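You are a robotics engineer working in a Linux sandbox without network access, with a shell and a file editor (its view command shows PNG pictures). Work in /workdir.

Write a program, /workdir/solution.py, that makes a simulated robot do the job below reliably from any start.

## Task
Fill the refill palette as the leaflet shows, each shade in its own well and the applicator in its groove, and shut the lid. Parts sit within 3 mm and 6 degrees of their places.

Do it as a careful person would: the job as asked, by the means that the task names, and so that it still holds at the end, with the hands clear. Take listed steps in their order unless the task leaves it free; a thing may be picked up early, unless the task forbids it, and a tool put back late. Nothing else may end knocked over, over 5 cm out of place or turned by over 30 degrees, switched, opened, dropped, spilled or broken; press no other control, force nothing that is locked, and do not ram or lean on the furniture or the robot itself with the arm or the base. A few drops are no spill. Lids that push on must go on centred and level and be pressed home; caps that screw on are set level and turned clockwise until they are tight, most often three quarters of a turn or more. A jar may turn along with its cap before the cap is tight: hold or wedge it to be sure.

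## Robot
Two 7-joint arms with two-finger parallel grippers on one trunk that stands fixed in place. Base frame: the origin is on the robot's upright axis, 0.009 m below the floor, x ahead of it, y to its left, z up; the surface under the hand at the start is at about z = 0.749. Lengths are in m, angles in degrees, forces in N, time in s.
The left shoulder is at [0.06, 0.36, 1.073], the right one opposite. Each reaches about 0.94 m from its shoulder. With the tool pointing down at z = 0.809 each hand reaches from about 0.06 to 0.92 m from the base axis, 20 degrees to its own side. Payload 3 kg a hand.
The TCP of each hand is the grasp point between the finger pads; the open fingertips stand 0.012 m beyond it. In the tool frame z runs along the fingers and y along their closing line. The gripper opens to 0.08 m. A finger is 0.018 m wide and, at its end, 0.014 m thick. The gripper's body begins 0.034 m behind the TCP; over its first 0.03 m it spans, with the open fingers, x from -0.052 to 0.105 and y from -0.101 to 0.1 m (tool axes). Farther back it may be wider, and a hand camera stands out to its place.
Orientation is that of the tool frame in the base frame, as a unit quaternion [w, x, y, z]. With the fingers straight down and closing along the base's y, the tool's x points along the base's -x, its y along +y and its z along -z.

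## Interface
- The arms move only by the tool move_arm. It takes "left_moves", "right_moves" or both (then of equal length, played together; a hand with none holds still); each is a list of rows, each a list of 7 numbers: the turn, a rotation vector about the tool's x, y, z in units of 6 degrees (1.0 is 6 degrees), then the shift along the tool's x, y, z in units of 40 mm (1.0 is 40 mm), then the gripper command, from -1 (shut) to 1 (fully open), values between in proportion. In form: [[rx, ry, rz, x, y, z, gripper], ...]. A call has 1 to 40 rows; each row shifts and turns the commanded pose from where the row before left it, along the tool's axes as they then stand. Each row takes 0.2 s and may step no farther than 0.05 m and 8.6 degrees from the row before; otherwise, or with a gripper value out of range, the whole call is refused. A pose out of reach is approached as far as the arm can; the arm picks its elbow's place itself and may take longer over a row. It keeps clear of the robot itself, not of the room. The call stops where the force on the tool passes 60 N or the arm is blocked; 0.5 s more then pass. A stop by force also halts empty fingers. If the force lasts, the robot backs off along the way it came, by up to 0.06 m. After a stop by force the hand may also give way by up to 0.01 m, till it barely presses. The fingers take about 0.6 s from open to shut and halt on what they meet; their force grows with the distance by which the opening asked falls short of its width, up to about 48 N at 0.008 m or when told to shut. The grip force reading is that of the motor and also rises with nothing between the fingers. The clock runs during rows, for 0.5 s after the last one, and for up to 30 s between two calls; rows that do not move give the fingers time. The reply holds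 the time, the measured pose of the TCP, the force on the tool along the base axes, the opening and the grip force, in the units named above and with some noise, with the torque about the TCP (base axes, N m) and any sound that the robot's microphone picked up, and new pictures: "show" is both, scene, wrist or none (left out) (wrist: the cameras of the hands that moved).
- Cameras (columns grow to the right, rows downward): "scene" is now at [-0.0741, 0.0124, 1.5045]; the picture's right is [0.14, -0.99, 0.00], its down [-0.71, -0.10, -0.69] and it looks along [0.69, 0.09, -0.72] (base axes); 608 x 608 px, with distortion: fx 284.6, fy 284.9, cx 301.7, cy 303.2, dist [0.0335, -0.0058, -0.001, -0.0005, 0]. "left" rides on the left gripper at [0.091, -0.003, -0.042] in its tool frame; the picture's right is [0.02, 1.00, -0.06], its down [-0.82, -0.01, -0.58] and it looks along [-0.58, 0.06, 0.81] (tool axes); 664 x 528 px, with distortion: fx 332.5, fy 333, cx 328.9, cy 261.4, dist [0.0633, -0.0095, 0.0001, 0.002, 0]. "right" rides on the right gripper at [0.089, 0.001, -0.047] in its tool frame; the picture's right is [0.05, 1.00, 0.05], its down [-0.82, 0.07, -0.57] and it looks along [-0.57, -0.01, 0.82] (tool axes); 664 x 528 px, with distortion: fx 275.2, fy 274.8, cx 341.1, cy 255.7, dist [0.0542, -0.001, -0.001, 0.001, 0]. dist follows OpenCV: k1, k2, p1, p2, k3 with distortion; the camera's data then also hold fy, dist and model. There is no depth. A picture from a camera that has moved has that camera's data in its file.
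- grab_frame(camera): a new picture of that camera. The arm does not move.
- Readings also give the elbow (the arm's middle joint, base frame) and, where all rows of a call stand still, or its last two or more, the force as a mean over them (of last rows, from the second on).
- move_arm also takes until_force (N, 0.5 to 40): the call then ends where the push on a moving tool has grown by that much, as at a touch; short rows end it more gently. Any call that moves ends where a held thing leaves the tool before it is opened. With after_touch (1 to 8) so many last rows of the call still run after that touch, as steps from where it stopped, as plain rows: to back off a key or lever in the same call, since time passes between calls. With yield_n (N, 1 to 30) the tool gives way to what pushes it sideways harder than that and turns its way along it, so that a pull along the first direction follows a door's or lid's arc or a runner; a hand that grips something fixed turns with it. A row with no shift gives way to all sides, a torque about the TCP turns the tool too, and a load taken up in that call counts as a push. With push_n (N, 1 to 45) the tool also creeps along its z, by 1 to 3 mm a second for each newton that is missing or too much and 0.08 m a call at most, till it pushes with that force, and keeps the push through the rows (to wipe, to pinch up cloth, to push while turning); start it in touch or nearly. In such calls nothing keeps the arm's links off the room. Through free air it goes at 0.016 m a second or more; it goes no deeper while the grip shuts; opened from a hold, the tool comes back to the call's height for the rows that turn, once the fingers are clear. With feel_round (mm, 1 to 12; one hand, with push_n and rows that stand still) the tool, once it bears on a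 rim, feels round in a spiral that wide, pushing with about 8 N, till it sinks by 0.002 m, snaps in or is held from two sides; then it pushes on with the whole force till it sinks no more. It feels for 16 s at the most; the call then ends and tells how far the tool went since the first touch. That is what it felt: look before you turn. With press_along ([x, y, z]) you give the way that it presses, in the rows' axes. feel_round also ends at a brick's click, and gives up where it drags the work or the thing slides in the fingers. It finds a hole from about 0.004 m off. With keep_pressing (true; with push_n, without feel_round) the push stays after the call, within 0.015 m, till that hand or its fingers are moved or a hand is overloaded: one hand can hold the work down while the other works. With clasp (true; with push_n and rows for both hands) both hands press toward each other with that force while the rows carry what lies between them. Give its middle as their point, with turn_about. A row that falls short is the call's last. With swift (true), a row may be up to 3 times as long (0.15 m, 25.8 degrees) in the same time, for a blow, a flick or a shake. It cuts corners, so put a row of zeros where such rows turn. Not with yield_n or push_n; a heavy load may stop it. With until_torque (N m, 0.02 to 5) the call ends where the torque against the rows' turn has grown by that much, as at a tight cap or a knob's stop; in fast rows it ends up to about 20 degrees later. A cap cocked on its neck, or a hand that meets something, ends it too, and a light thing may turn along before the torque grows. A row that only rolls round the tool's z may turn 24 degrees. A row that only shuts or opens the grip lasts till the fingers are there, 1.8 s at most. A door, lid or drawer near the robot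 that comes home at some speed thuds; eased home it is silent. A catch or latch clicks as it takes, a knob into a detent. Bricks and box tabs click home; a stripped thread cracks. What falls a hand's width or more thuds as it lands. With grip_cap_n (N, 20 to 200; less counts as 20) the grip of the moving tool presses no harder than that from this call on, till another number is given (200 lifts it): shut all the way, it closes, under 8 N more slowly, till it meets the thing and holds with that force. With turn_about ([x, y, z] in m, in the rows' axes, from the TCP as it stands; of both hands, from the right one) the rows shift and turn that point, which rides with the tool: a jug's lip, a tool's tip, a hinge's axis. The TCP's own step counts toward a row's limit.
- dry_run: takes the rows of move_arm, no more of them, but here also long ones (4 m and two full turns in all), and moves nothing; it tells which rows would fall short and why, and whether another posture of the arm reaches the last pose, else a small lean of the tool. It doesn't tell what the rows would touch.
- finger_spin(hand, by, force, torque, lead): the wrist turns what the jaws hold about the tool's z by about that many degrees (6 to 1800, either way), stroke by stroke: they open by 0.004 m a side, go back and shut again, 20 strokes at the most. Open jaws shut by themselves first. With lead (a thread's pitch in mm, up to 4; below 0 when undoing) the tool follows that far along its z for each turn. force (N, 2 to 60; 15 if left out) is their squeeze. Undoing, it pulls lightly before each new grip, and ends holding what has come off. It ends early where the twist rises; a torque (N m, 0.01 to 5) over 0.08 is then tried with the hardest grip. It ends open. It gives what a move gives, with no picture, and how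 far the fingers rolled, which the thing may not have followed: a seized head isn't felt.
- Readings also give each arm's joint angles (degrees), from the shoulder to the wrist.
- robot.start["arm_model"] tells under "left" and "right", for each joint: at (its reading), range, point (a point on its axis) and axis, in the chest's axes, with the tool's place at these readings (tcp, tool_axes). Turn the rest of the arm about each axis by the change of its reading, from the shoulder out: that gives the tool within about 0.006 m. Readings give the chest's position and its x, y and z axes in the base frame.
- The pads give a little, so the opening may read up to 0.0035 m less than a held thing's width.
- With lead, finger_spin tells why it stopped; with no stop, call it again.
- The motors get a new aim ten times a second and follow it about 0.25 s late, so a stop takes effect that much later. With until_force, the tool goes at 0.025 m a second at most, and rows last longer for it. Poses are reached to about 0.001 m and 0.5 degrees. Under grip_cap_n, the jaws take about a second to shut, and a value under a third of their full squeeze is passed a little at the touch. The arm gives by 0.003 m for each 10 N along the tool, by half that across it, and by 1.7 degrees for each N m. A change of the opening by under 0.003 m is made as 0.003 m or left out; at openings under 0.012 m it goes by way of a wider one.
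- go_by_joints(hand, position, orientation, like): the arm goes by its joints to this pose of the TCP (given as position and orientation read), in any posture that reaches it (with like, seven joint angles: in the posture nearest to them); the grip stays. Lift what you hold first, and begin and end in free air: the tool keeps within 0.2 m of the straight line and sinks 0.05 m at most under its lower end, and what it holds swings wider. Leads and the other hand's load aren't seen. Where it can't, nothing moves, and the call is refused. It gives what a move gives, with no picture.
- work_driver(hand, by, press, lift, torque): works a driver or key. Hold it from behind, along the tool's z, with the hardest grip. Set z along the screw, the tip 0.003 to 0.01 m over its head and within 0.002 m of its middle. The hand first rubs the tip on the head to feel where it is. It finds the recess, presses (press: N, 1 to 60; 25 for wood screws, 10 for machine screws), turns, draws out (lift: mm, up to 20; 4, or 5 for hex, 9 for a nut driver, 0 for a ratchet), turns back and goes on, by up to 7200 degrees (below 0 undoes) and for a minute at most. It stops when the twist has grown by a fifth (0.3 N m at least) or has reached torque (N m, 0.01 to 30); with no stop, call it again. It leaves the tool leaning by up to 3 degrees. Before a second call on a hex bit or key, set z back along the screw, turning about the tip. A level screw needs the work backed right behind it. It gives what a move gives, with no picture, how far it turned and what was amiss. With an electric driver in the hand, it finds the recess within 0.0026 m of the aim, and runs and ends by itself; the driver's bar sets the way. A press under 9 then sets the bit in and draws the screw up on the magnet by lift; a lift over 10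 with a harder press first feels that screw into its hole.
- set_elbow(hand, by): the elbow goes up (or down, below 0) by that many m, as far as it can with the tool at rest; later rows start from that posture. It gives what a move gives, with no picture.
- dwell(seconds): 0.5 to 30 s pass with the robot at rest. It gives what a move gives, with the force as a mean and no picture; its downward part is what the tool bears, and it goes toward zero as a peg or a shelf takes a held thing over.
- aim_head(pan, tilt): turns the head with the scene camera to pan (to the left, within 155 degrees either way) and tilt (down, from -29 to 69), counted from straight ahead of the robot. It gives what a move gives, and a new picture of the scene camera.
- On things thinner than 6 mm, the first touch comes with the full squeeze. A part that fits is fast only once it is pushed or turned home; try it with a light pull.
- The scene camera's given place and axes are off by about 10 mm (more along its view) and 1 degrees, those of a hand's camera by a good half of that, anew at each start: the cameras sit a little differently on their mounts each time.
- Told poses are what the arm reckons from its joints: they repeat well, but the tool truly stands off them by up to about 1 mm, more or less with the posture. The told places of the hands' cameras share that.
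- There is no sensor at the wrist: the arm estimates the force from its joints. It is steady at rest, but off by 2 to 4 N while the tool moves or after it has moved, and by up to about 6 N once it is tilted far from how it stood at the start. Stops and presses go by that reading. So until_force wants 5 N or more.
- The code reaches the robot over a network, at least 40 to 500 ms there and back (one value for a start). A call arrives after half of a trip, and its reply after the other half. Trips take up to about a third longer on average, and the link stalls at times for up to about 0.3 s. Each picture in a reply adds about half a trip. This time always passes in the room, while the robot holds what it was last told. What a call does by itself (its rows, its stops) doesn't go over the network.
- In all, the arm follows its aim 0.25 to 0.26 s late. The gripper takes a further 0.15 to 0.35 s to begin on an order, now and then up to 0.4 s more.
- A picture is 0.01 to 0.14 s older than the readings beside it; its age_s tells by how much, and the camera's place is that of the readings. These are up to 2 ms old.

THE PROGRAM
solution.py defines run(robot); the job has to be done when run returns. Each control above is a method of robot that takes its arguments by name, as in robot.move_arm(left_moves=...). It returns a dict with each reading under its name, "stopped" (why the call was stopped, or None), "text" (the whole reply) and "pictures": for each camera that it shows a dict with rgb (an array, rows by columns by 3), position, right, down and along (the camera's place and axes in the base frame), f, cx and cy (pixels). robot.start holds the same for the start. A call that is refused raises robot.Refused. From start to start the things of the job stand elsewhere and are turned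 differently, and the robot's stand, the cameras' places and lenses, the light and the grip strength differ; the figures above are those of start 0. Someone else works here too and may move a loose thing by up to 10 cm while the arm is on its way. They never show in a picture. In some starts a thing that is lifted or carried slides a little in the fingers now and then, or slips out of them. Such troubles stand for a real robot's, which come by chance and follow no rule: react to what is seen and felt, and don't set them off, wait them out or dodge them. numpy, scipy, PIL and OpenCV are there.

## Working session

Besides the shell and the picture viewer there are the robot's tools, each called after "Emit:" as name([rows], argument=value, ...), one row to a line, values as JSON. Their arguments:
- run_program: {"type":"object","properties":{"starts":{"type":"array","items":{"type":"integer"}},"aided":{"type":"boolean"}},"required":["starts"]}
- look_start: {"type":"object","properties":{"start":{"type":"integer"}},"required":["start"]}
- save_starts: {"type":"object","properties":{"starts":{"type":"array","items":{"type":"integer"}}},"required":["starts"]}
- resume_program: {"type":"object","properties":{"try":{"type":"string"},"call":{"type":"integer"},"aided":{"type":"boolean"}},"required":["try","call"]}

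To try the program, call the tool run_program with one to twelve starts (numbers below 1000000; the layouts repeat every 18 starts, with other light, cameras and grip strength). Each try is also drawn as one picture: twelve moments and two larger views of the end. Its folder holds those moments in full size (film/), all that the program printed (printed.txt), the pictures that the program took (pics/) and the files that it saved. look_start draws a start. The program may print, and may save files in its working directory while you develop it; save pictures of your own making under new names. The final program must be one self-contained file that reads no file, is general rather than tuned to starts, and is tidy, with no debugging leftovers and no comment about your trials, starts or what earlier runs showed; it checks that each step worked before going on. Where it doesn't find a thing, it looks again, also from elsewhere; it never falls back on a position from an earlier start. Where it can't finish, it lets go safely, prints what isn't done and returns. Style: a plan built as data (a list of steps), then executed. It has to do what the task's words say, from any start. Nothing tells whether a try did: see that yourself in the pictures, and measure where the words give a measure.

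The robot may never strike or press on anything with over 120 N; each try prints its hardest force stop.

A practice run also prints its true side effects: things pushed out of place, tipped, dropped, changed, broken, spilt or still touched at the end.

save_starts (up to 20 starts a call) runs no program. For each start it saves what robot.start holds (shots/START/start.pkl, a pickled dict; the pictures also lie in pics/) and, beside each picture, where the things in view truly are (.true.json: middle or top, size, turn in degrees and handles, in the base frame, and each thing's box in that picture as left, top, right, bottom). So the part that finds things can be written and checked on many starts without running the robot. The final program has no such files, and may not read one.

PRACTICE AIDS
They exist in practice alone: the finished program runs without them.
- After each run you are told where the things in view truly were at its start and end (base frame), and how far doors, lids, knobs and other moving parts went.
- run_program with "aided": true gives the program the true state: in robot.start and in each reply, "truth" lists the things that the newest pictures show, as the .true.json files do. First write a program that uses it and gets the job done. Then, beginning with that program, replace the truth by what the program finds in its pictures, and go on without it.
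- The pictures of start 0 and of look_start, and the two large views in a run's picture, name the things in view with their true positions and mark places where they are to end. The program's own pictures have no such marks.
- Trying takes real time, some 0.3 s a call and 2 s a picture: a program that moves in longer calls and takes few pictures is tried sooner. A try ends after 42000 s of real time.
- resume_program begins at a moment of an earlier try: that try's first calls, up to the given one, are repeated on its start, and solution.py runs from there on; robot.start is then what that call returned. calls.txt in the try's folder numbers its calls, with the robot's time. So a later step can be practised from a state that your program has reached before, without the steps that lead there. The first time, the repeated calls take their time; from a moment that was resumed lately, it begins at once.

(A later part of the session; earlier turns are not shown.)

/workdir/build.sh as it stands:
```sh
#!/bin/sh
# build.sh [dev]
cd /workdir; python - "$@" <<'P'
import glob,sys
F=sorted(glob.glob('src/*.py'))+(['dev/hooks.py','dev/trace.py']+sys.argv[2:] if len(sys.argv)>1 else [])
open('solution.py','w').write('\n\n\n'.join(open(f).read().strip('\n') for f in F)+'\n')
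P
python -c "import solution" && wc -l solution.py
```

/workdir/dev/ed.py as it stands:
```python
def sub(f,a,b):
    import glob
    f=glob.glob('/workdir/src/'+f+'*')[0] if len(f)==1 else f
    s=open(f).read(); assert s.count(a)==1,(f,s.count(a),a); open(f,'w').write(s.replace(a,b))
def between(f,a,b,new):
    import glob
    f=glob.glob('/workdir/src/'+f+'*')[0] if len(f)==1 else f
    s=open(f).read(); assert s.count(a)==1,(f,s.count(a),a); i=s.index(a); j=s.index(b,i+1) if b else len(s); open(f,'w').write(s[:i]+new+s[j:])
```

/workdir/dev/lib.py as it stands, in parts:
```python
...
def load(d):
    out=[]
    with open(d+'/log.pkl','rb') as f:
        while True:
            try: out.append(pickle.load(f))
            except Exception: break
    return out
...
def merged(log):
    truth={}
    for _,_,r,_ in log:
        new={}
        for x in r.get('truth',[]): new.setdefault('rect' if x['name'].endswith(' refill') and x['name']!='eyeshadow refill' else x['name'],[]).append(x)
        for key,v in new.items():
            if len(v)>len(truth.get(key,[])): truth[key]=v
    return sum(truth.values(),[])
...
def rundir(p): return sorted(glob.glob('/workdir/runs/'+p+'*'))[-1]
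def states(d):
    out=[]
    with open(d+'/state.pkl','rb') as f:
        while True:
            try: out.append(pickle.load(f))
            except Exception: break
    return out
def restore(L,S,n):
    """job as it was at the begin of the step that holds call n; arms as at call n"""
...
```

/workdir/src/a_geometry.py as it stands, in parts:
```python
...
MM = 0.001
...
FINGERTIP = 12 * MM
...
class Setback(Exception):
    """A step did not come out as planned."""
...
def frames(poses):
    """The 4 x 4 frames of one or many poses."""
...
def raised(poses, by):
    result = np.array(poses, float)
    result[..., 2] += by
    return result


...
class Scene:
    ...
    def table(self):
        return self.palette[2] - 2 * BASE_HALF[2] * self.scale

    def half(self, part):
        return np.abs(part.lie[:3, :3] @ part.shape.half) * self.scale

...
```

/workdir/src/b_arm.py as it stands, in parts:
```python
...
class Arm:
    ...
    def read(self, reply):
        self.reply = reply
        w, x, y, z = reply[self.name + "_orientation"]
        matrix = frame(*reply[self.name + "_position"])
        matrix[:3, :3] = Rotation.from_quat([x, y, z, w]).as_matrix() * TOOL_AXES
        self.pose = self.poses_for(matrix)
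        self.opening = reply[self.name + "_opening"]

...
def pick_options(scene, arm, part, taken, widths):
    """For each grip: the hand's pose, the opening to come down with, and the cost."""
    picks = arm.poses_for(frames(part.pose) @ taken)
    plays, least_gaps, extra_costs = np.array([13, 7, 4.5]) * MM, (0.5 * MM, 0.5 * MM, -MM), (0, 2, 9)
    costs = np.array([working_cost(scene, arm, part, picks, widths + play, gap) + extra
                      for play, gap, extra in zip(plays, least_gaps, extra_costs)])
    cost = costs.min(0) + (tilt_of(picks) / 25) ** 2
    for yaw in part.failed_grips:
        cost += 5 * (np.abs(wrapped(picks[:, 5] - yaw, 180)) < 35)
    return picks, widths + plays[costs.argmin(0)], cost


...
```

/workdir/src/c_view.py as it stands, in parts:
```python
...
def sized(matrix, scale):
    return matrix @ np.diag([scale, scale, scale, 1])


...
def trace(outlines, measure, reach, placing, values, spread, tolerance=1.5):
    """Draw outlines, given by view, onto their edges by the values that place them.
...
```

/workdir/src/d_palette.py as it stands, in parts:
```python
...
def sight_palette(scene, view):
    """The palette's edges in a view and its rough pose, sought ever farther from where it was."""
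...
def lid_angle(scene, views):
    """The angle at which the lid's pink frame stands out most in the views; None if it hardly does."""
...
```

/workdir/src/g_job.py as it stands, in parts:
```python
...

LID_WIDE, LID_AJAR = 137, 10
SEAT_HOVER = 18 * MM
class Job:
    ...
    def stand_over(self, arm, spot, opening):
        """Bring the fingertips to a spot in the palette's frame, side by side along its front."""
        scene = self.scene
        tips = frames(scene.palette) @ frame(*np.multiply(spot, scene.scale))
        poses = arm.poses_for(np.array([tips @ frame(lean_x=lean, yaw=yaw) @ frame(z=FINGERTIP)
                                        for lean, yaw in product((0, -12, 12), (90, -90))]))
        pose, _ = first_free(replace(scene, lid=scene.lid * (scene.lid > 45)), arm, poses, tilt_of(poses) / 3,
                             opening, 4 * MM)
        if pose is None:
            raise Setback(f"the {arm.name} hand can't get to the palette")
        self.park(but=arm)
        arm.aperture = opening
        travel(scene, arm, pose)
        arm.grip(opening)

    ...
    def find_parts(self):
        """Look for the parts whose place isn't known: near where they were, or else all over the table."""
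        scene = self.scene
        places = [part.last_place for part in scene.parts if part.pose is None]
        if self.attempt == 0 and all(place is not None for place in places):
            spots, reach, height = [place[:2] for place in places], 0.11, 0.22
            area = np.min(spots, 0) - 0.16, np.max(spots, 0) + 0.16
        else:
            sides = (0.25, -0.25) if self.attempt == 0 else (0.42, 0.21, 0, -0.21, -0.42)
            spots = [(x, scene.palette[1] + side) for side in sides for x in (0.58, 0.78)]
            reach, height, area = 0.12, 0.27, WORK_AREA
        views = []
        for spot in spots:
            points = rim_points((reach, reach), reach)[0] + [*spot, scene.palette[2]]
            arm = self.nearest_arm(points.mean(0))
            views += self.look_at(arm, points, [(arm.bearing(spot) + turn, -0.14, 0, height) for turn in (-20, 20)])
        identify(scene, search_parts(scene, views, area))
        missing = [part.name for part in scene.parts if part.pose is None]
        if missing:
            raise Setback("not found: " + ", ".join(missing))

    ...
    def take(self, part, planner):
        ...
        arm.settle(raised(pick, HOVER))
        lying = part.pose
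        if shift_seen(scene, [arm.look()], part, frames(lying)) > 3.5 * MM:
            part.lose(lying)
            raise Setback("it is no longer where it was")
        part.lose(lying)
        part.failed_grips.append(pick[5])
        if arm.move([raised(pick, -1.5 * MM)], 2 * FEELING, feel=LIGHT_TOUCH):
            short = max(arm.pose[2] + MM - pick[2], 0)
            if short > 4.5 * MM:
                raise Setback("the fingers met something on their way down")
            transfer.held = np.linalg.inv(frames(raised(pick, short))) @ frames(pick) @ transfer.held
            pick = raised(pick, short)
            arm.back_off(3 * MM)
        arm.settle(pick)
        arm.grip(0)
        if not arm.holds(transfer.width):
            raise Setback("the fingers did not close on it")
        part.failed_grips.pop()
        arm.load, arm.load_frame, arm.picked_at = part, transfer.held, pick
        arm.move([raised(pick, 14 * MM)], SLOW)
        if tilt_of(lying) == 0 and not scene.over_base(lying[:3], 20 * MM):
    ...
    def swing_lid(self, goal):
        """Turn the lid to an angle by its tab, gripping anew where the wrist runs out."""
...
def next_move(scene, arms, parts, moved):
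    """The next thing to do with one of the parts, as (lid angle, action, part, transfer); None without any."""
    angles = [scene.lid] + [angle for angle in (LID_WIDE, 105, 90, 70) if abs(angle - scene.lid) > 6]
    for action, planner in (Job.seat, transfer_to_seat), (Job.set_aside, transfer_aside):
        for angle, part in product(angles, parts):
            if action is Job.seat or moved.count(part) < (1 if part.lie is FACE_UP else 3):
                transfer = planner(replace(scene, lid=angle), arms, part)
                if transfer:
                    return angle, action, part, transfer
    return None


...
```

```bash
cd /workdir && python - <<'EOF'
import cv2,numpy as np
ims=[cv2.imread(f'runs/020_start{s}/film.png') for s in (30,31)]
print(ims[0].shape)
h=ims[0].shape[0]
cv2.imwrite('dev/a.png',np.vstack([cv2.resize(i[int(h*.58):],None,fx=.8,fy=.8,interpolation=cv2.INTER_AREA) for i in ims]))
EOF
```

```text
(1000, 1280, 3)
```

View /workdir/dev/a.png

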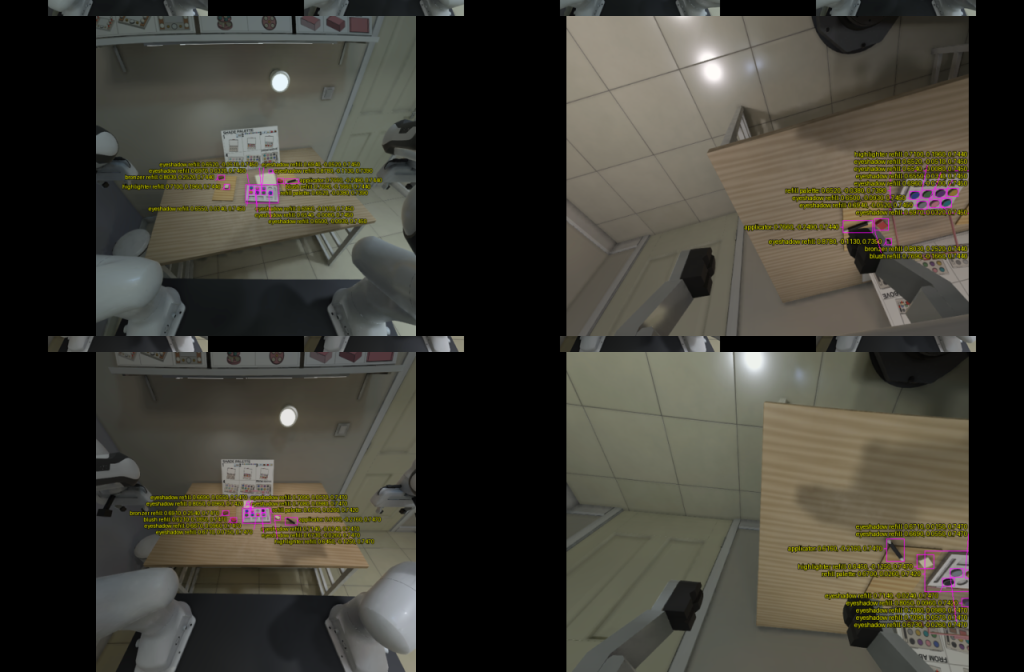

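```bash
cd /workdir && awk '($1=="!"?$2:$1)>=195 && ($1=="!"?$2:$1)<=312' runs/020_start21/trace.txt | grep -v "let go\|find parts\|FAILED\|shift" | cut -c1-120; awk '($1=="!"?$2:$1)>=255 && ($1=="!"?$2:$1)<=345' runs/020_start29/trace.txt | cut -c1-130; cat > dev/x1.py <<'EOF'
exec(open('/workdir/dev/lib.py').read())
d=rundir('020_start21'); L=load(d); S=states(d)
for n in 211,231,248,263,281,299:
    job=restore(L,S,n); print(n,(job.arms[1].pose*[1e3,1e3,1e3,1,1,1]).round(1))
print([ (x['centre'],x.get('size'),x['yaw']) for x in merged(L) if x['name']=='shade board'],job.scene.table)
EOF
python dev/x1.py
```

```text
  197 track True 0.97 [-1.5 -0.1 -1.4 -0.3]
  197 inseat True 0.97 [ 0.  -0.2  0.  -3.5  2.   0. ] true [ 0.5  0.2  1.4 -0.  -0. ]
  197 STEP seat eyeshadow 6 cpu 68
  205 measure [ 786.9 -122.3    6.3    0.     0.     0. ] 0.92 up 0.17 [ 0.9  1.7 -0.4  0.   0. ]
! 211 touch seat eyeshadow 6 [0.4 0.7 6.5]
  216 STEP seat eyeshadow 6 cpu 81
  223 measure [ 787.8 -121.9    5.6    0.     0.     0. ] 0.94 up 0.53 [ 1.8  2.1 -1.   0.   0. ]
! 231 touch seat eyeshadow 6 [0.9 0.  7.1]
  236 STEP seat eyeshadow 6 cpu 93
  244 measure [ 787.6 -121.9    5.8    0.     0.     0. ] 0.85 up 0.43 [ 1.6  2.1 -0.9  0.   0. ]
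! 248 touch seat eyeshadow 6 [ 1.2 -0.3  6.9]
  253 STEP seat eyeshadow 6 cpu 106
  259 measure [ 786.4 -122.1    5.6    0.     0.     0. ] 0.92 up 0.59 [ 0.4  1.9 -1.1  0.   0. ]
! 263 touch seat eyeshadow 6 [ 1.4 -0.4  6.2]
  268 STEP seat eyeshadow 6 cpu 118
  274 measure [ 786.1 -122.4    5.2    0.     0.     0. ] 0.86 up 0.64 [ 0.1  1.6 -1.5  0.   0. ]
! 281 touch seat eyeshadow 6 [ 0.2 -0.3  7.3]
  286 STEP seat eyeshadow 6 cpu 130
  294 measure [ 787.7 -121.8    5.4    0.     0.     0. ] 0.89 up 0.40 [ 1.7  2.2 -1.3  0.   0. ]
  300 touch seat eyeshadow 6 [0.1 0.4 2.2]
  306 took right 16.04 [  0.   0. 120.] -1.30
  311 track True 0.96 [-0.3  1.4 -1.4  0.2]
  260 track True 1.00 [ 0.  -0.3  0.4  0.2]
  260 lid 141.00 1.00
! 274 track True 0.62 [ 6.2 -1.   0.4 -0.2]
! 274 lid 87.50 -6.80
  274 STEP seat eyeshadow 5 cpu 104
  286 measure [756.9 -71.9   6.2   0.    0.    0. ] 0.98 up 0.33 [ 0.9  0.1 -0.2  0.   0. ]
  290 shift eyeshadow 5 1.04 1.00 0.32
  291 touch seat eyeshadow 5 [-0.7 -0.   4.3]
  295 took right 5.92 [  0. -10.   0.] -1.30
  301 track True 0.80 [ 1.6 -0.7  0.4  0.2]
  311 track True 0.92 [1.3 0.2 0.4 0.2]
  311 inseat True 0.89 [ 0.4 -1.7  1.1 -5.5 -1.2  0. ] true [-1.1 -0.8 -0.4 -0.  -0. ]
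  311 STEP seat oblong refill 3 cpu 114
  318 measure [651.  304.2  13.5   0.    0.  158.5] 0.93 up 0.71 [1.  1.2 1.1 0.5 0. ]
  324 shift oblong refill 3 1.46 0.97 0.34
  330 took left 1.10 [   0.     0.  -111.5] -0.48
  333 track True 0.79 [-0.2 -0.3  0.4 -0. ]
! 335 touch seat oblong refill 3 [-0.1  0.6  6.1]
  343 track True 0.91 [ 0.3 -0.6  0.4 -0.1]
  343 inseat True 0.97 [-0.6 -0.5  0.4  1.5 -0.5 -0.4] true [-0.9  1.2 -0.4  0.1 -0. ]
  343 STEP seat oblong refill 1 cpu 117
211 [ 786.2 -122.7  769.6    7.2   -7.1   45.2]
231 [ 787.6 -123.   769.5    6.9   -7.2   44.8]
248 [ 787.8 -123.3  769.5    7.1   -6.9   45.2]
263 [ 787.8 -122.5  768.    -0.3    0.   120. ]
281 [ 785.2 -123.8  769.3    6.8   -7.4   44.7]
299 [ 787.8 -121.9  803.1   -0.2   -0.   119.7]
[([0.674, -0.198, 0.752], [0.134, 0.24, 0.006], -96.0), ([0.752, 0.277, 0.752], [0.134, 0.24, 0.006], -107.0)] 0.7473618813394532
```

```bash
cd /workdir && sed -n 45,137p src/d_palette.py; sed -n 140,176p src/c_view.py
```

```text
        turn = frame(yaw=yaw)
        cells = np.rint(carried(turn, outline[0] * scale)[:, :2] / step).astype(int) + reach
        template = np.zeros((2 * reach + 1, 2 * reach + 1, 2), np.float32)
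        template[cells[:, 1], cells[:, 0]] = -carried(turn, outline[1])[:, :2]
        _, score, _, (column, row) = cv2.minMaxLoc(cv2.matchTemplate(field, template, cv2.TM_CCORR))
        options.append((score, np.array([*grid[row + reach, column + reach], 0, 0, yaw]), scale))
    return max(options, key=lambda option: option[0])[1:]


def trace_palette(view, outline, pose, scale):
    """The palette's edges in a view, from a rough pose; None if they aren't there."""
    _, share, (edges,) = trace({view: outline}, drop_in_light, 6 * MM, lambda trial: sized(frames(trial), scale),
                               pose, [0.01, 0.01, 0.01, 2, 2, 4])
    return edges if share > 0.55 else None


def find_palette(view):
    """A first scene from a view of the table; None if it doesn't show the palette."""
    outline = palette_outline()
    height = TABLE_HEIGHT + 2 * BASE_HALF[2]
    pose, scale = search_palette(view, outline, WORK_AREA, height, range(0, 360, 4), (0.92, 0.97, 1.02, 1.08))
    return Scene(pose, scale) if trace_palette(view, outline, pose, scale) else None


def sight_palette(scene, view):
    """The palette's edges in a view and its rough pose, sought ever farther from where it was."""
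    outline = palette_outline([part.seat for part in scene.parts if part.seated])
    for reach, turn in (0.02, 4), (0.14, 40):
        area = scene.palette[:2] - reach, scene.palette[:2] + reach
        pose, scale = search_palette(view, outline, area, scene.palette[2],
                                     scene.palette[5] + np.arange(-turn, turn + 1, 2),
                                     scene.scale * np.array([0.92, 0.96, 1, 1.04, 1.08]))
        edges = trace_palette(view, outline, pose, scale)
        if edges:
            return edges, pose
    return None, None


def calibrate(scene, arm, sightings):
    """Fit the palette's pose and scale and a camera's mount to its sightings; gives the share that fits."""
    def misses(values):
        matrix = sized(frames(values[:6]), values[6])
        return np.concatenate([edges.misses(matrix, edges.view.told @ frames(values[7:])) for edges in sightings])

    start = np.array([*scene.palette, scene.scale, *np.zeros(6)])
    spread = np.array([0.03, 0.03, 0 if scene.height_felt else 0.01, 0, 0, 5, 0.1, *MOUNT_SPREAD])
    values = adjusted(misses, adjusted(lambda trial: misses(trial) / 10, start, spread), spread)
    scene.palette, scene.scale, arm.mount = values[:6], values[6], values[7:]
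    return (np.abs(misses(values)) < 1.5).mean()


def track_palette(scene, views):
    """Bring the palette's pose up to date; tells whether the views show it."""
    outline = palette_outline([part.seat for part in scene.parts if part.seated])

    def fits(guess):
        pose, share, _ = trace(dict.fromkeys(views, outline), drop_in_light, 3 * MM,
                               lambda trial: sized(frames(trial), scene.scale),
                               guess, [5 * MM, 5 * MM, 0, 0, 0, 3], tolerance=2.5)
        if share > 0.6:
            scene.palette = pose
        return share > 0.6

    if fits(scene.palette):
        return True
    return any(guess is not None and fits(guess) for _, guess in (sight_palette(scene, view) for view in views))


def lid_angle(scene, views):
    """The angle at which the lid's pink frame stands out most in the views; None if it hardly does."""
    points, outward = rim_points((BASE_HALF[0] - MM, LID_LENGTH / 2 - MM), 4 * MM)
    keep = outward[:, 1] < 0.5
    points = (points[keep] + [0, -LID_LENGTH / 2, 2 * MM]) * scene.scale
    ahead = points + np.cross(outward[keep], [0, 0, MM])
    angles = np.arange(0, 150, 0.5)
    lids = np.array([scene.lid_frame(angle) for angle in angles])
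    ridges = []
    for view in views:
        pink = blurred(view.colour @ np.float32([1.2, -2, 0.8]), 1)
        pixels = view.project(carried(lids, points))
        distance = np.linalg.norm(carried(lids, points) - view.camera[:3, 3], axis=-1, keepdims=True)
        across = unit(view.project(carried(lids, ahead)) - pixels)[..., ::-1] * [1, -1]
        across *= 2 + 5 * MM * view.focal[0] / distance
        beside = np.maximum(sampled(pink, pixels + across), sampled(pink, pixels - across))
        ridges.append(np.nan_to_num(np.clip(sampled(pink, pixels) - beside, -0.1, 0.3)).mean(1))
    scores = np.mean(ridges, 0)
    return angles[scores.argmax()] if scores.max() > 0.02 else None


def palette_white(scene, view):
    """The colour of the palette's top in a view."""
    points = rim_points(BASE_HALF - 5 * MM, 4 * MM)[0]
    return known_median(view.colours(carried(sized(frames(scene.palette), scene.scale), points)), 0)
    pixels: np.ndarray
    normals: np.ndarray
    in_view: int

    def misses(self, matrix, camera=None):
        """By how much the outline in this frame misses its edges: in pixels, or close up in half mm."""
        pixels = self.view.project(carried(matrix, self.points), camera)
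        return np.nan_to_num(((pixels - self.pixels) * self.normals).sum(-1), nan=50)


def sized(matrix, scale):
    return matrix @ np.diag([scale, scale, scale, 1])


def adjusted(misses, start, spread):
    """The values near the start, by about the spread, that make the misses least."""
    def residuals(change):
        pixels = misses(start + change * spread)
        return np.concatenate([np.sign(pixels) * np.sqrt(np.log1p(pixels ** 2)), change])
    return start + least_squares(residuals, np.zeros(len(start)), max_nfev=40).x * spread


def trace(outlines, measure, reach, placing, values, spread, tolerance=1.5):
    """Draw outlines, given by view, onto their edges by the values that place them.

    Gives the values, the share of the outlines in view that fits, and the edges.
    """
    def misses(trial):
        matrix = placing(trial)
        return np.concatenate([edges.misses(matrix) for edges in found])

    for narrowing in 1, 0.7, 0.45, 0.45:
        found = [view.find_edges(placing(values), outline, reach * narrowing, measure)
                 for view, outline in outlines.items()]
        values = adjusted(misses, values, np.array(spread))
    in_view = max(sum(edges.in_view for edges in found), *[len(points) / 3 for points, _ in outlines.values()])
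    return values, (np.abs(misses(values)) < tolerance).sum() / in_view, found
```

```bash
cd /workdir && cat > dev/e1.py <<'EOF'
exec(open('/workdir/dev/ed.py').read())
between('d','    def fits(guess):','def lid_angle(','''    def fit(guess):
        return trace(dict.fromkeys(views, outline), drop_in_light, 3 * MM,
                     lambda trial: sized(frames(trial), scene.scale),
                     guess, [5 * MM, 5 * MM, 0, 0, 0, 3], tolerance=2.5)[:2]

    fits = [fit(scene.palette)]
    if fits[0][1] < 0.8:
        fits += [fit(guess) for _, guess in (sight_palette(scene, view) for view in views) if guess is not None]
    pose, share = max(fits, key=lambda option: option[1])
    if share > 0.6:
        scene.palette = pose
    return share > 0.6


''')
sub('b','cost += 5 * (np.abs','cost += 12 * (np.abs')
sub('g','LID_WIDE, LID_AJAR = 137, 10','LID_WIDE, LID_HALF_OPEN, LID_AJAR = 137, 50, 10\nLID_STOPS = LID_WIDE, 105, 90, 70, LID_HALF_OPEN, 30')
sub('g','for angle in (LID_WIDE, 105, 90, 70) if','for angle in LID_STOPS if')
sub('g','''            short = max(arm.pose[2] + MM - pick[2], 0)
            if short > 4.5 * MM:
                raise Setback("the fingers met something on their way down")
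            transfer.held = np.linalg.inv(frames(raised(pick, short))) @ frames(pick) @ transfer.held
            pick = raised(pick, short)
''','''            if arm.pose[2] - FINGERTIP > lying[2] + scene.half(part)[2] - 3 * MM:
                raise Setback("the fingers met something on their way down")
            short = max(arm.pose[2] + MM - pick[2], 0)
            transfer.held = np.linalg.inv(frames(raised(pick, short))) @ frames(pick) @ transfer.held
            pick, transfer.place = raised([pick, transfer.place], short)
''')
sub('g','''        scene = self.scene
        places = [part.last_place for part in scene.parts if part.pose is None]
''','''        scene = self.scene
        if self.attempt in (2, 4):
            self.swing_lid(LID_HALF_OPEN if scene.lid > 90 else LID_WIDE)
        places = [part.last_place for part in scene.parts if part.pose is None]
''')
sub('g','''near where they were, or else all over the table."""''','''near where they were, else all over and behind the lid."""''')
EOF
python dev/e1.py && ./build.sh dev && cat dev/sum.py | head -40
```

```text
1885 solution.py
exec(open('/workdir/dev/lib.py').read())
for d in sum([sorted(glob.glob('runs/'+a+'*')) for a in sys.argv[1:]],[]):
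    L=load(d); T=L[-1][2].get('truth'); out=[]
    res=''
    if T and thing(T,'refill palette'):
        ts=true_scene(T); bad=[]
        for p in ts.parts:
            o=poses_of(np.linalg.inv(ts.seat_frame(p))@frames(p.pose))
            if np.linalg.norm(o[:3])>2.5e-3 or p.tilt>3: bad.append((p.name,(o[:3]*1e3).round().tolist(),p.tilt))
        res=f'{len(ts.parts)} parts, bad {bad if len(bad)<3 else len(bad)}'
    last={}; carriedset=set()
    for n,(name,k,r,tag) in enumerate(L):
        for x in r.get('truth',[]):
            if not(x['name'].endswith(' refill') or x['name'] in('applicator','refill palette lid')):
                v=np.r_[np.array(x['centre'][:2])*1e3,x.get('yaw',0)]; c=last.setdefault(x['name'],[]); j=[i for i,w in enumerate(c) if np.abs(v-w)[:2].max()<130]
                if not j: c.append(v); continue
                e=v-c[j[0]]; e[2]=wrapped(e[2]); c[j[0]]=v
                if np.abs(e).max()>3.5: out.append((n,f"moved {x['name']} {e.round()} in {tag}"))
        PT=[x for x in r.get('truth',[]) if x['name'].endswith(' refill') or x['name']=='applicator']
        if len(PT)==12 and 'left_position' in r:
            now=np.array([[*x['centre'],x['tilt']/3e3] for x in PT])*1e3
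            for i in range(12):
                if 'P' in last and i not in carriedset and np.abs(now[i]-last['P'][i]).max()>9: out.append((n,f"part {i+1} went {(now[i]-last['P'][i])[:3].round()} tilt {PT[i]['tilt']} in {tag}"))
            last['P']=now
            if not any(k.get(h+'_moves',[[0]*7])[-1][6]==-1 for h in('left','right')): carriedset=set()
        for h in 'left','right':
            if 'P' in last and k.get(h+'_moves',[[0]*7])[-1][6]==-1 and 'grip_cap_n' in k: carriedset.add(np.linalg.norm(last['P'][:,:3]-np.array(r[h+'_position'])*1e3,axis=1).argmin())
        if 'heard' in r.get('text','') and not tag.startswith('press'): out.append((n,r['text'][r['text'].find('heard'):][:30]))
        if 'left_contact_force' in r and 'push_n' not in k:
            f=max(np.linalg.norm(r[h+'_contact_force']) for h in('left','right'))
            if f>13: out.append((n,f'force {f:.0f} in {tag}'))
    out+=[(int(l.split()[1]),' '.join(l.split()[2:])) for l in open(d+'/trace.txt') if l[0]=='!']
    print('==',d[5:],len(L),'calls',res,'click' if any('click' in r.get('text','') and t.startswith('press') for _,_,r,t in L) else 'NO CLICK')
    for n,l in sorted(out,key=lambda o:o[0])[:int(os.environ.get('N',14))]: print('  ',n,l[:130])
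    if len(out)>int(os.environ.get('N',14)): print('   ...',len(out))
    del L
```

Emit:
run_program(starts=[30,31,33,34,26,28], aided=true)

```text
start 30: the program ran to its end; ended at 1017 s after 600 calls; force stops 0; side effects: none; picture: runs/021_start30/film.png
truly, at the start (base frame, m): refill palette middle [0.652, -0.039, 0.739], turned -92.0 degrees; eyeshadow refill middle [0.706, -0.176, 0.744], turned 103.0 degrees; eyeshadow refill middle [0.551, 0.227, 0.739], turned 143.0 degrees; eyeshadow refill middle [0.669, 0.262, 0.744], turned -126.0 degrees; eyeshadow refill middle [0.878, -0.113, 0.739], turned -13.0 degrees; eyeshadow refill middle [0.869, -0.195, 0.744], turned -146.0 degrees; eyeshadow refill middle [0.817, 0.182, 0.744], turned -8.0 degrees; eyeshadow refill middle [0.643, 0.117, 0.739], turned -47.0 degrees; eyeshadow refill middle [0.83, -0.251, 0.744], turned -44.0 degrees; bronzer refill middle [0.803, 0.252, 0.744], turned -58.0 degrees; blush refill middle [0.769, -0.166, 0.744], turned -136.0 degrees; highlighter refill middle [0.71, 0.196, 0.744], turned -6.0 degrees; applicator middle [0.766, -0.249, 0.744], turned -159.0 degrees; shade board middle [0.711, 0.207, 0.735], turned -91.0 degrees; refill palette lid middle [0.784, -0.043, 0.783], turned to 140.0 degrees (shut 0.0, open 140.0); shade board middle [0.775, -0.227, 0.735], turned -80.0 degrees
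truly, at the end (base frame, m): refill palette middle [0.648, -0.035, 0.739], turned -90.0 degrees; eyeshadow refill middle [0.69, 0.037, 0.745], turned 104.0 degrees; eyeshadow refill middle [0.69, -0.005, 0.745], turned 142.0 degrees; eyeshadow refill middle [0.69, -0.047, 0.745], turned -123.0 degrees; eyeshadow refill middle [0.691, -0.09, 0.745], turned -42.0 degrees; eyeshadow refill middle [0.648, 0.037, 0.745], turned -146.0 degrees; eyeshadow refill middle [0.649, -0.005, 0.745], turned -7.0 degrees; eyeshadow refill middle [0.649, -0.048, 0.745], turned -47.0 degrees; eyeshadow refill middle [0.649, -0.09, 0.745], turned -44.0 degrees; bronzer refill middle [0.605, 0.03, 0.745], turned -90.0 degrees; blush refill middle [0.605, -0.027, 0.745], turned 90.0 degrees; highlighter refill middle [0.606, -0.083, 0.745], turned 90.0 degrees; applicator middle [0.648, -0.12, 0.744], turned 90.0 degrees
truly, parts that move: refill palette lid turns from 0 (shut) to 140 (open) degrees: 140 at the start, -0 to 140 on the way, -0 at the end
The palette is filled and its lid is shut.

start 31: the program ran to its end; ended at 1027 s after 492 calls; force stops 0; side effects: none; picture: runs/021_start31/film.png
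truly, at the start (base frame, m): refill palette middle [0.669, 0.025, 0.742], turned -87.0 degrees; eyeshadow refill middle [0.573, -0.125, 0.742], turned 96.0 degrees; eyeshadow refill middle [0.612, 0.319, 0.742], turned 176.0 degrees; eyeshadow refill middle [0.814, 0.15, 0.742], turned -103.0 degrees; eyeshadow refill middle [0.79, 0.259, 0.747], turned -63.0 degrees; eyeshadow refill middle [0.749, 0.296, 0.747], turned -177.0 degrees; eyeshadow refill middle [0.836, -0.165, 0.747], turned -43.0 degrees; eyeshadow refill middle [0.708, -0.114, 0.747], turned 82.0 degrees; eyeshadow refill middle [0.803, -0.1, 0.747], turned -105.0 degrees; highlighter refill middle [0.645, -0.125, 0.747], turned 47.0 degrees; blush refill middle [0.621, 0.185, 0.747], turned 44.0 degrees; bronzer refill middle [0.69, 0.254, 0.747], turned -48.0 degrees; applicator middle [0.616, -0.216, 0.747], turned 136.0 degrees; shade board middle [0.712, 0.247, 0.739], turned -84.0 degrees; refill palette lid middle [0.796, 0.031, 0.785], turned to 140.0 degrees (shut 0.0, open 140.0); shade board middle [0.726, -0.16, 0.739], turned -89.0 degrees
truly, at the end (base frame, m): refill palette middle [0.669, 0.021, 0.742], turned -87.0 degrees; eyeshadow refill middle [0.705, 0.094, 0.747], turned 99.0 degrees; eyeshadow refill middle [0.708, 0.053, 0.747], turned 180.0 degrees; eyeshadow refill middle [0.71, 0.012, 0.747], turned -75.0 degrees; eyeshadow refill middle [0.712, -0.029, 0.747], turned -62.0 degrees; eyeshadow refill middle [0.664, 0.091, 0.747], turned -172.0 degrees; eyeshadow refill middle [0.667, 0.05, 0.747], turned -34.0 degrees; eyeshadow refill middle [0.669, 0.01, 0.747], turned 67.0 degrees; eyeshadow refill middle [0.672, -0.031, 0.747], turned -115.0 degrees; highlighter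 refill middle [0.624, 0.082, 0.747], turned 93.0 degrees; blush refill middle [0.627, 0.027, 0.747], turned 93.0 degrees; bronzer refill middle [0.63, -0.027, 0.747], turned -87.0 degrees; applicator middle [0.673, -0.061, 0.747], turned 93.0 degrees
truly, parts that move: refill palette lid turns from 0 (shut) to 140 (open) degrees: 140 at the start, -0 to 140 on the way, -0 at the end
The palette is filled and its lid is shut.

start 33: the program ran to its end; ended at 902 s after 499 calls; force stops 0; side effects: none; picture: runs/021_start33/film.png
truly, at the start (base frame, m): refill palette middle [0.634, 0.142, 0.742], turned 82.0 degrees; eyeshadow refill middle [0.656, -0.122, 0.748], turned -11.0 degrees; eyeshadow refill middle [0.713, 0.518, 0.742], turned -143.0 degrees; eyeshadow refill middle [0.724, -0.125, 0.748], turned -5.0 degrees; eyeshadow refill middle [0.778, 0.309, 0.748], turned -21.0 degrees; eyeshadow refill middle [0.797, 0.241, 0.742], turned 144.0 degrees; eyeshadow refill middle [0.664, 0.011, 0.742], turned -27.0 degrees; eyeshadow refill middle [0.597, 0.015, 0.742], turned -47.0 degrees; eyeshadow refill middle [0.859, 0.227, 0.742], turned 160.0 degrees; highlighter refill middle [0.737, -0.038, 0.748], turned 166.0 degrees; blush refill middle [0.656, 0.29, 0.748], turned 95.0 degrees; bronzer refill middle [0.908, 0.383, 0.742], turned 170.0 degrees; applicator middle [0.767, -0.151, 0.747], turned 25.0 degrees; refill palette lid middle [0.508, 0.16, 0.785], turned to 140.0 degrees (shut 0.0, open 140.0); shade board middle [0.662, -0.086, 0.739], turned -101.0 degrees; shade board middle [0.74, 0.354, 0.739], turned -88.0 degrees
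truly, at the end (base frame, m): refill palette middle [0.638, 0.141, 0.742], turned 84.0 degrees; eyeshadow refill middle [0.59, 0.076, 0.748], turned -2.0 degrees; eyeshadow refill middle [0.594, 0.117, 0.748], turned -152.0 degrees; eyeshadow refill middle [0.599, 0.157, 0.748], turned 108.0 degrees; eyeshadow refill middle [0.603, 0.197, 0.748], turned -28.0 degrees; eyeshadow refill middle [0.63, 0.071, 0.748], turned 137.0 degrees; eyeshadow refill middle [0.634, 0.112, 0.748], turned -19.0 degrees; eyeshadow refill middle [0.638, 0.152, 0.748], turned -39.0 degrees; eyeshadow refill middle [0.643, 0.193, 0.748], turned 139.0 degrees; highlighter refill middle [0.671, 0.074, 0.748], turned 84.0 degrees; blush refill middle [0.677, 0.128, 0.748], turned 84.0 degrees; bronzer refill middle [0.683, 0.181, 0.748], turned 84.0 degrees; applicator middle [0.645, 0.221, 0.747], turned 83.0 degrees
truly, parts that move: refill palette lid turns from 0 (shut) to 140 (open) degrees: 140 at the start, -0 to 140 on the way, -0 at the end
seat oblong refill 1: oblong refill 1 does not lie flat in its seat
The palette is filled and its lid is shut.

start 34: the program ran to its end; ended at 729 s after 387 calls; force stops 0; side effects: none; picture: runs/021_start34/film.png
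truly, at the start (base frame, m): refill palette middle [0.605, -0.218, 0.746], turned -111.0 degrees; eyeshadow refill middle [0.674, -0.051, 0.752], turned -109.0 degrees; eyeshadow refill middle [0.71, -0.425, 0.752], turned -36.0 degrees; eyeshadow refill middle [0.575, -0.451, 0.752], turned 140.0 degrees; eyeshadow refill middle [0.498, -0.439, 0.752], turned 26.0 degrees; eyeshadow refill middle [0.73, -0.034, 0.752], turned -162.0 degrees; eyeshadow refill middle [0.637, 0.065, 0.752], turned -148.0 degrees; eyeshadow refill middle [0.611, -0.381, 0.752], turned 57.0 degrees; eyeshadow refill middle [0.792, 0.043, 0.752], turned 160.0 degrees; bronzer refill middle [0.732, 0.081, 0.752], turned 173.0 degrees; blush refill middle [0.839, -0.016, 0.752], turned 45.0 degrees; highlighter refill middle [0.676, -0.403, 0.752], turned 68.0 degrees; applicator middle [0.754, -0.475, 0.749], turned -118.0 degrees; shade board middle [0.617, -0.418, 0.743], turned -94.0 degrees; refill palette lid middle [0.724, -0.264, 0.789], turned to 140.0 degrees (shut 0.0, open 140.0); shade board middle [0.73, 0.014, 0.743], turned -91.0 degrees
truly, at the end (base frame, m): refill palette middle [0.603, -0.219, 0.746], turned -110.0 degrees; eyeshadow refill middle [0.665, -0.168, 0.752], turned -87.0 degrees; eyeshadow refill middle [0.651, -0.206, 0.752], turned -132.0 degrees; eyeshadow refill middle [0.637, -0.244, 0.752], turned 154.0 degrees; eyeshadow refill middle [0.623, -0.282, 0.752], turned 22.0 degrees; eyeshadow refill middle [0.627, -0.154, 0.752], turned -166.0 degrees; eyeshadow refill middle [0.613, -0.192, 0.752], turned -155.0 degrees; eyeshadow refill middle [0.599, -0.23, 0.752], turned 50.0 degrees; eyeshadow refill middle [0.584, -0.268, 0.752], turned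 138.0 degrees; bronzer refill middle [0.586, -0.147, 0.752], turned -110.0 degrees; blush refill middle [0.839, -0.015, 0.752], turned 46.0 degrees; highlighter refill middle [0.675, -0.403, 0.752], turned 69.0 degrees; applicator middle [0.754, -0.475, 0.749], turned -118.0 degrees; shade board middle [0.617, -0.418, 0.743], turned -94.0 degrees
truly, parts that move: refill palette lid turns from 0 (shut) to 140 (open) degrees: 140 at the start, 140 to 140 on the way, 140 at the end
seat eyeshadow 1: stopped in row 4 (right hand): the held thing left the tool
seat oblong refill 2: the fingers met something on their way down
seat oblong refill 2: the left hand fell short of its goal
seat oblong refill 2: the left hand fell short of its goal
seat oblong refill 2: the left hand fell short of its goal
seat oblong refill 2: the left hand fell short of its goal
seat oblong refill 2: the left hand fell short of its goal
seat oblong refill 2: the left hand fell short of its goal
seat oblong refill 2: the left hand fell short of its goal
Not done: the lid is not shut; not seated: oblong refill 2, oblong refill 3, applicator.

start 26: the program ran to its end; ended at 747 s after 459 calls; force stops 0; side effects: none; picture: runs/021_start26/film.png
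truly, at the start (base frame, m): refill palette middle [0.657, -0.069, 0.756], turned 71.0 degrees; eyeshadow refill middle [0.768, 0.193, 0.761], turned 144.0 degrees; eyeshadow refill middle [0.649, 0.251, 0.756], turned 133.0 degrees; eyeshadow refill middle [0.639, -0.212, 0.761], turned -16.0 degrees; eyeshadow refill middle [0.705, 0.107, 0.761], turned -5.0 degrees; eyeshadow refill middle [0.552, -0.245, 0.761], turned -29.0 degrees; eyeshadow refill middle [0.763, -0.258, 0.761], turned 160.0 degrees; eyeshadow refill middle [0.778, -0.317, 0.756], turned 0.0 degrees; eyeshadow refill middle [0.684, 0.155, 0.761], turned -48.0 degrees; bronzer refill middle [0.612, 0.163, 0.761], turned -114.0 degrees; blush refill middle [0.818, 0.149, 0.761], turned -149.0 degrees; highlighter refill middle [0.717, -0.238, 0.761], turned -137.0 degrees; applicator middle [0.676, -0.344, 0.761], turned 65.0 degrees; refill palette lid middle [0.529, -0.025, 0.802], turned to 140.0 degrees (shut 0.0, open 140.0); shade board middle [0.724, 0.147, 0.752], turned -87.0 degrees; shade board middle [0.639, -0.267, 0.752], turned -106.0 degrees
truly, at the end (base frame, m): refill palette middle [0.662, -0.078, 0.756], turned 71.0 degrees; eyeshadow refill middle [0.597, -0.134, 0.762], turned 139.0 degrees; eyeshadow refill middle [0.611, -0.093, 0.762], turned 130.0 degrees; eyeshadow refill middle [0.625, -0.052, 0.762], turned -6.0 degrees; eyeshadow refill middle [0.639, -0.011, 0.762], turned -8.0 degrees; eyeshadow refill middle [0.637, -0.148, 0.762], turned -32.0 degrees; eyeshadow refill middle [0.651, -0.107, 0.762], turned 172.0 degrees; eyeshadow refill middle [0.665, -0.066, 0.762], turned 28.0 degrees; eyeshadow refill middle [0.679, -0.025, 0.762], turned -54.0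 degrees; bronzer refill middle [0.681, -0.155, 0.762], turned -109.0 degrees; blush refill middle [0.7, -0.101, 0.762], turned -109.0 degrees; highlighter refill middle [0.719, -0.046, 0.762], turned -109.0 degrees; applicator middle [0.69, 0.004, 0.761], turned 72.0 degrees
truly, parts that move: refill palette lid turns from 0 (shut) to 140 (open) degrees: 140 at the start, -0 to 140 on the way, -0 at the end
The palette is filled and its lid is shut.

start 28: the program ran to its end; ended at 986 s after 479 calls; force stops 1, the hardest at 60 N; side effects: none; picture: runs/021_start28/film.png
truly, at the start (base frame, m): refill palette middle [0.644, -0.031, 0.754], turned -70.0 degrees; eyeshadow refill middle [0.572, -0.232, 0.758], turned 5.0 degrees; eyeshadow refill middle [0.564, 0.18, 0.76], turned -89.0 degrees; eyeshadow refill middle [0.687, 0.146, 0.76], turned -168.0 degrees; eyeshadow refill middle [0.651, 0.256, 0.76], turned 160.0 degrees; eyeshadow refill middle [0.642, -0.278, 0.76], turned 123.0 degrees; eyeshadow refill middle [0.638, -0.21, 0.76], turned 42.0 degrees; eyeshadow refill middle [0.775, -0.26, 0.76], turned -162.0 degrees; eyeshadow refill middle [0.74, 0.148, 0.76], turned 161.0 degrees; highlighter refill middle [0.789, -0.137, 0.754], turned 176.0 degrees; blush refill middle [0.559, 0.105, 0.754], turned -137.0 degrees; bronzer refill middle [0.604, 0.275, 0.76], turned -168.0 degrees; applicator middle [0.76, -0.3, 0.759], turned -159.0 degrees; refill palette lid middle [0.763, 0.012, 0.797], turned to 140.0 degrees (shut 0.0, open 140.0); shade board middle [0.669, 0.211, 0.751], turned -106.0 degrees; shade board middle [0.706, -0.247, 0.751], turned -83.0 degrees
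truly, at the end (base frame, m): refill palette middle [0.65, -0.031, 0.754], turned -70.0 degrees; eyeshadow refill middle [0.664, 0.048, 0.76], turned -23.0 degrees; eyeshadow refill middle [0.678, 0.01, 0.76], turned -82.0 degrees; eyeshadow refill middle [0.692, -0.028, 0.76], turned -178.0 degrees; eyeshadow refill middle [0.706, -0.066, 0.76], turned 165.0 degrees; eyeshadow refill middle [0.627, 0.035, 0.76], turned 117.0 degrees; eyeshadow refill middle [0.64, -0.004, 0.76], turned 48.0 degrees; eyeshadow refill middle [0.654, -0.042, 0.76], turned -130.0 degrees; eyeshadow refill middle [0.668, -0.08, 0.76], turned 120.0 degrees; highlighter refill middle [0.59, 0.014, 0.76], turned 110.0 degrees; blush refill middle [0.609, -0.037, 0.76], turned -70.0 degrees; bronzer refill middle [0.627, -0.087, 0.76], turned 110.0 degrees; applicator middle [0.677, -0.107, 0.759], turned 110.0 degrees
truly, parts that move: refill palette lid turns from 0 (shut) to 140 (open) degrees: 140 at the start, -0 to 140 on the way, -0 at the end
press lid: stopped in row 4 (right hand): the force on the tool passed its limit at 60 N (the readings are from after the stop)
The palette is filled and its lid is shut.
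```

```bash
cd /workdir; N=12 python dev/sum.py 021 | cut -c1-130; sed -n 113,150p src/b_arm.py; grep -n "press lid" runs/021_start28/trace.txt
```

```text
== 021_start26 460 calls 12 parts, bad [] click
   429 moved refill palette [ 7. -2.  0.] in swing lid 10
   436 track True 0.91 [ 1.7 -2.7 1. 0.2]
== 021_start28 480 calls 12 parts, bad [] click
   280 track True 0.83 [ 1.1 -2.8 0. 0.3]
   460 FAILED press lid
   475 moved refill palette [-4. -2.  0.] in press lid
== 021_start30 601 calls 12 parts, bad [] click
   317 touch set aside eyeshadow 4 [-0.6 -1.1 4.9]
   595 moved refill palette [-7. -4.  0.] in press lid
== 021_start31 493 calls 12 parts, bad [] click
   405 measure [ 617. -216.1 10.3 0. 0. 46.2] 0.98 up [ 1. -0.1 -2. 0.2 0. ]
   447 moved refill palette [-5.  1. -1.] in swing lid 10
   488 moved refill palette [-5.  3. -1.] in press lid
== 021_start33 500 calls 12 parts, bad [] click
   372 inseat False 0.84 [-0.8 1.6 1.4 -4.7 -0.7 -0.5] true [-0.8 -0.1 0.7 -0.5 -0. ]
   372 FAILED seat oblong refill 1
   449 moved refill palette [ 4. -1.  0.] in swing lid 10
   494 moved refill palette [-5.  2.  0.] in press lid
== 021_start34 388 calls 12 parts, bad 3 NO CLICK
   164 FAILED seat eyeshadow 1
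   181 touch seat eyeshadow 1 [0.2 1.1 5. ]
   360 touch seat oblong refill 2 [0.8 0.6 5.3]
   360 FAILED seat oblong refill 2
   371 FAILED seat oblong refill 2
   372 FAILED seat oblong refill 2
   373 FAILED seat oblong refill 2
   378 FAILED seat oblong refill 2
   379 FAILED seat oblong refill 2
   380 FAILED seat oblong refill 2
   385 FAILED seat oblong refill 2

    def send(self, rows, **options):
        """Play rows; tells whether they ended at a touch that was asked for."""
        self.read(self.robot.move_arm(**{self.name + "_moves": rows}, **options))
        reason = self.reply["stopped"]
        if reason and "as much as was asked" not in reason:
            raise Setback(reason.split(";")[0])
        return bool(reason)

    def move(self, waypoints, speed=FAST, feel=None):
        """Go through the waypoints; with feel, only up to a touch of that force, which is told."""
        poses = stepped([self.pose, *waypoints], speed * ROW_TIME, 8)
        matrices = frames(np.vstack([self.pose, poses]))
        rows = [self.row(Rotation.from_matrix(step[:3, :3]).as_rotvec(degrees=True), step[:3, 3])
                for step in np.linalg.inv(matrices[:-1]) @ matrices[1:]]
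        options = {"until_force": feel} if feel else {}
        for first in range(0, len(rows), 40):
            if self.send(rows[first:first + 40], **options):
                return True
        if np.linalg.norm(self.pose[:3] - poses[-1, :3]) > 10 * MM:
            raise Setback(f"the {self.name} hand fell short of its goal")
        return False

    def settle(self, pose):
        """Go to a nearby pose and take out what the arm lags behind it."""
        for _ in range(3):
            if np.abs(self.pose - pose)[:3].max() > 0.6 * MM or np.abs(self.pose - pose)[3:].max() > 0.8:
                self.move([pose], SLOW)

    def back_off(self, by):
        count = int(by / (SLOW * ROW_TIME)) + 1
        self.send([self.row(shift=(0, 0, by / count))] * count)

    def grip(self, aperture):
        self.aperture = aperture
        self.send([self.row()], grip_cap_n=LIGHT_GRIP)

    def holds(self, width):
129:  453 STEP press lid cpu 126
130:  456 touch press lid [ 0.   0.7 15.2]
131:! 460 FAILED press lid
136:  465 STEP press lid cpu 127
137:  468 touch press lid [0.  0.7 9.6]
138:  476 touch press lid [ 1.1  0.2 32.4]
```

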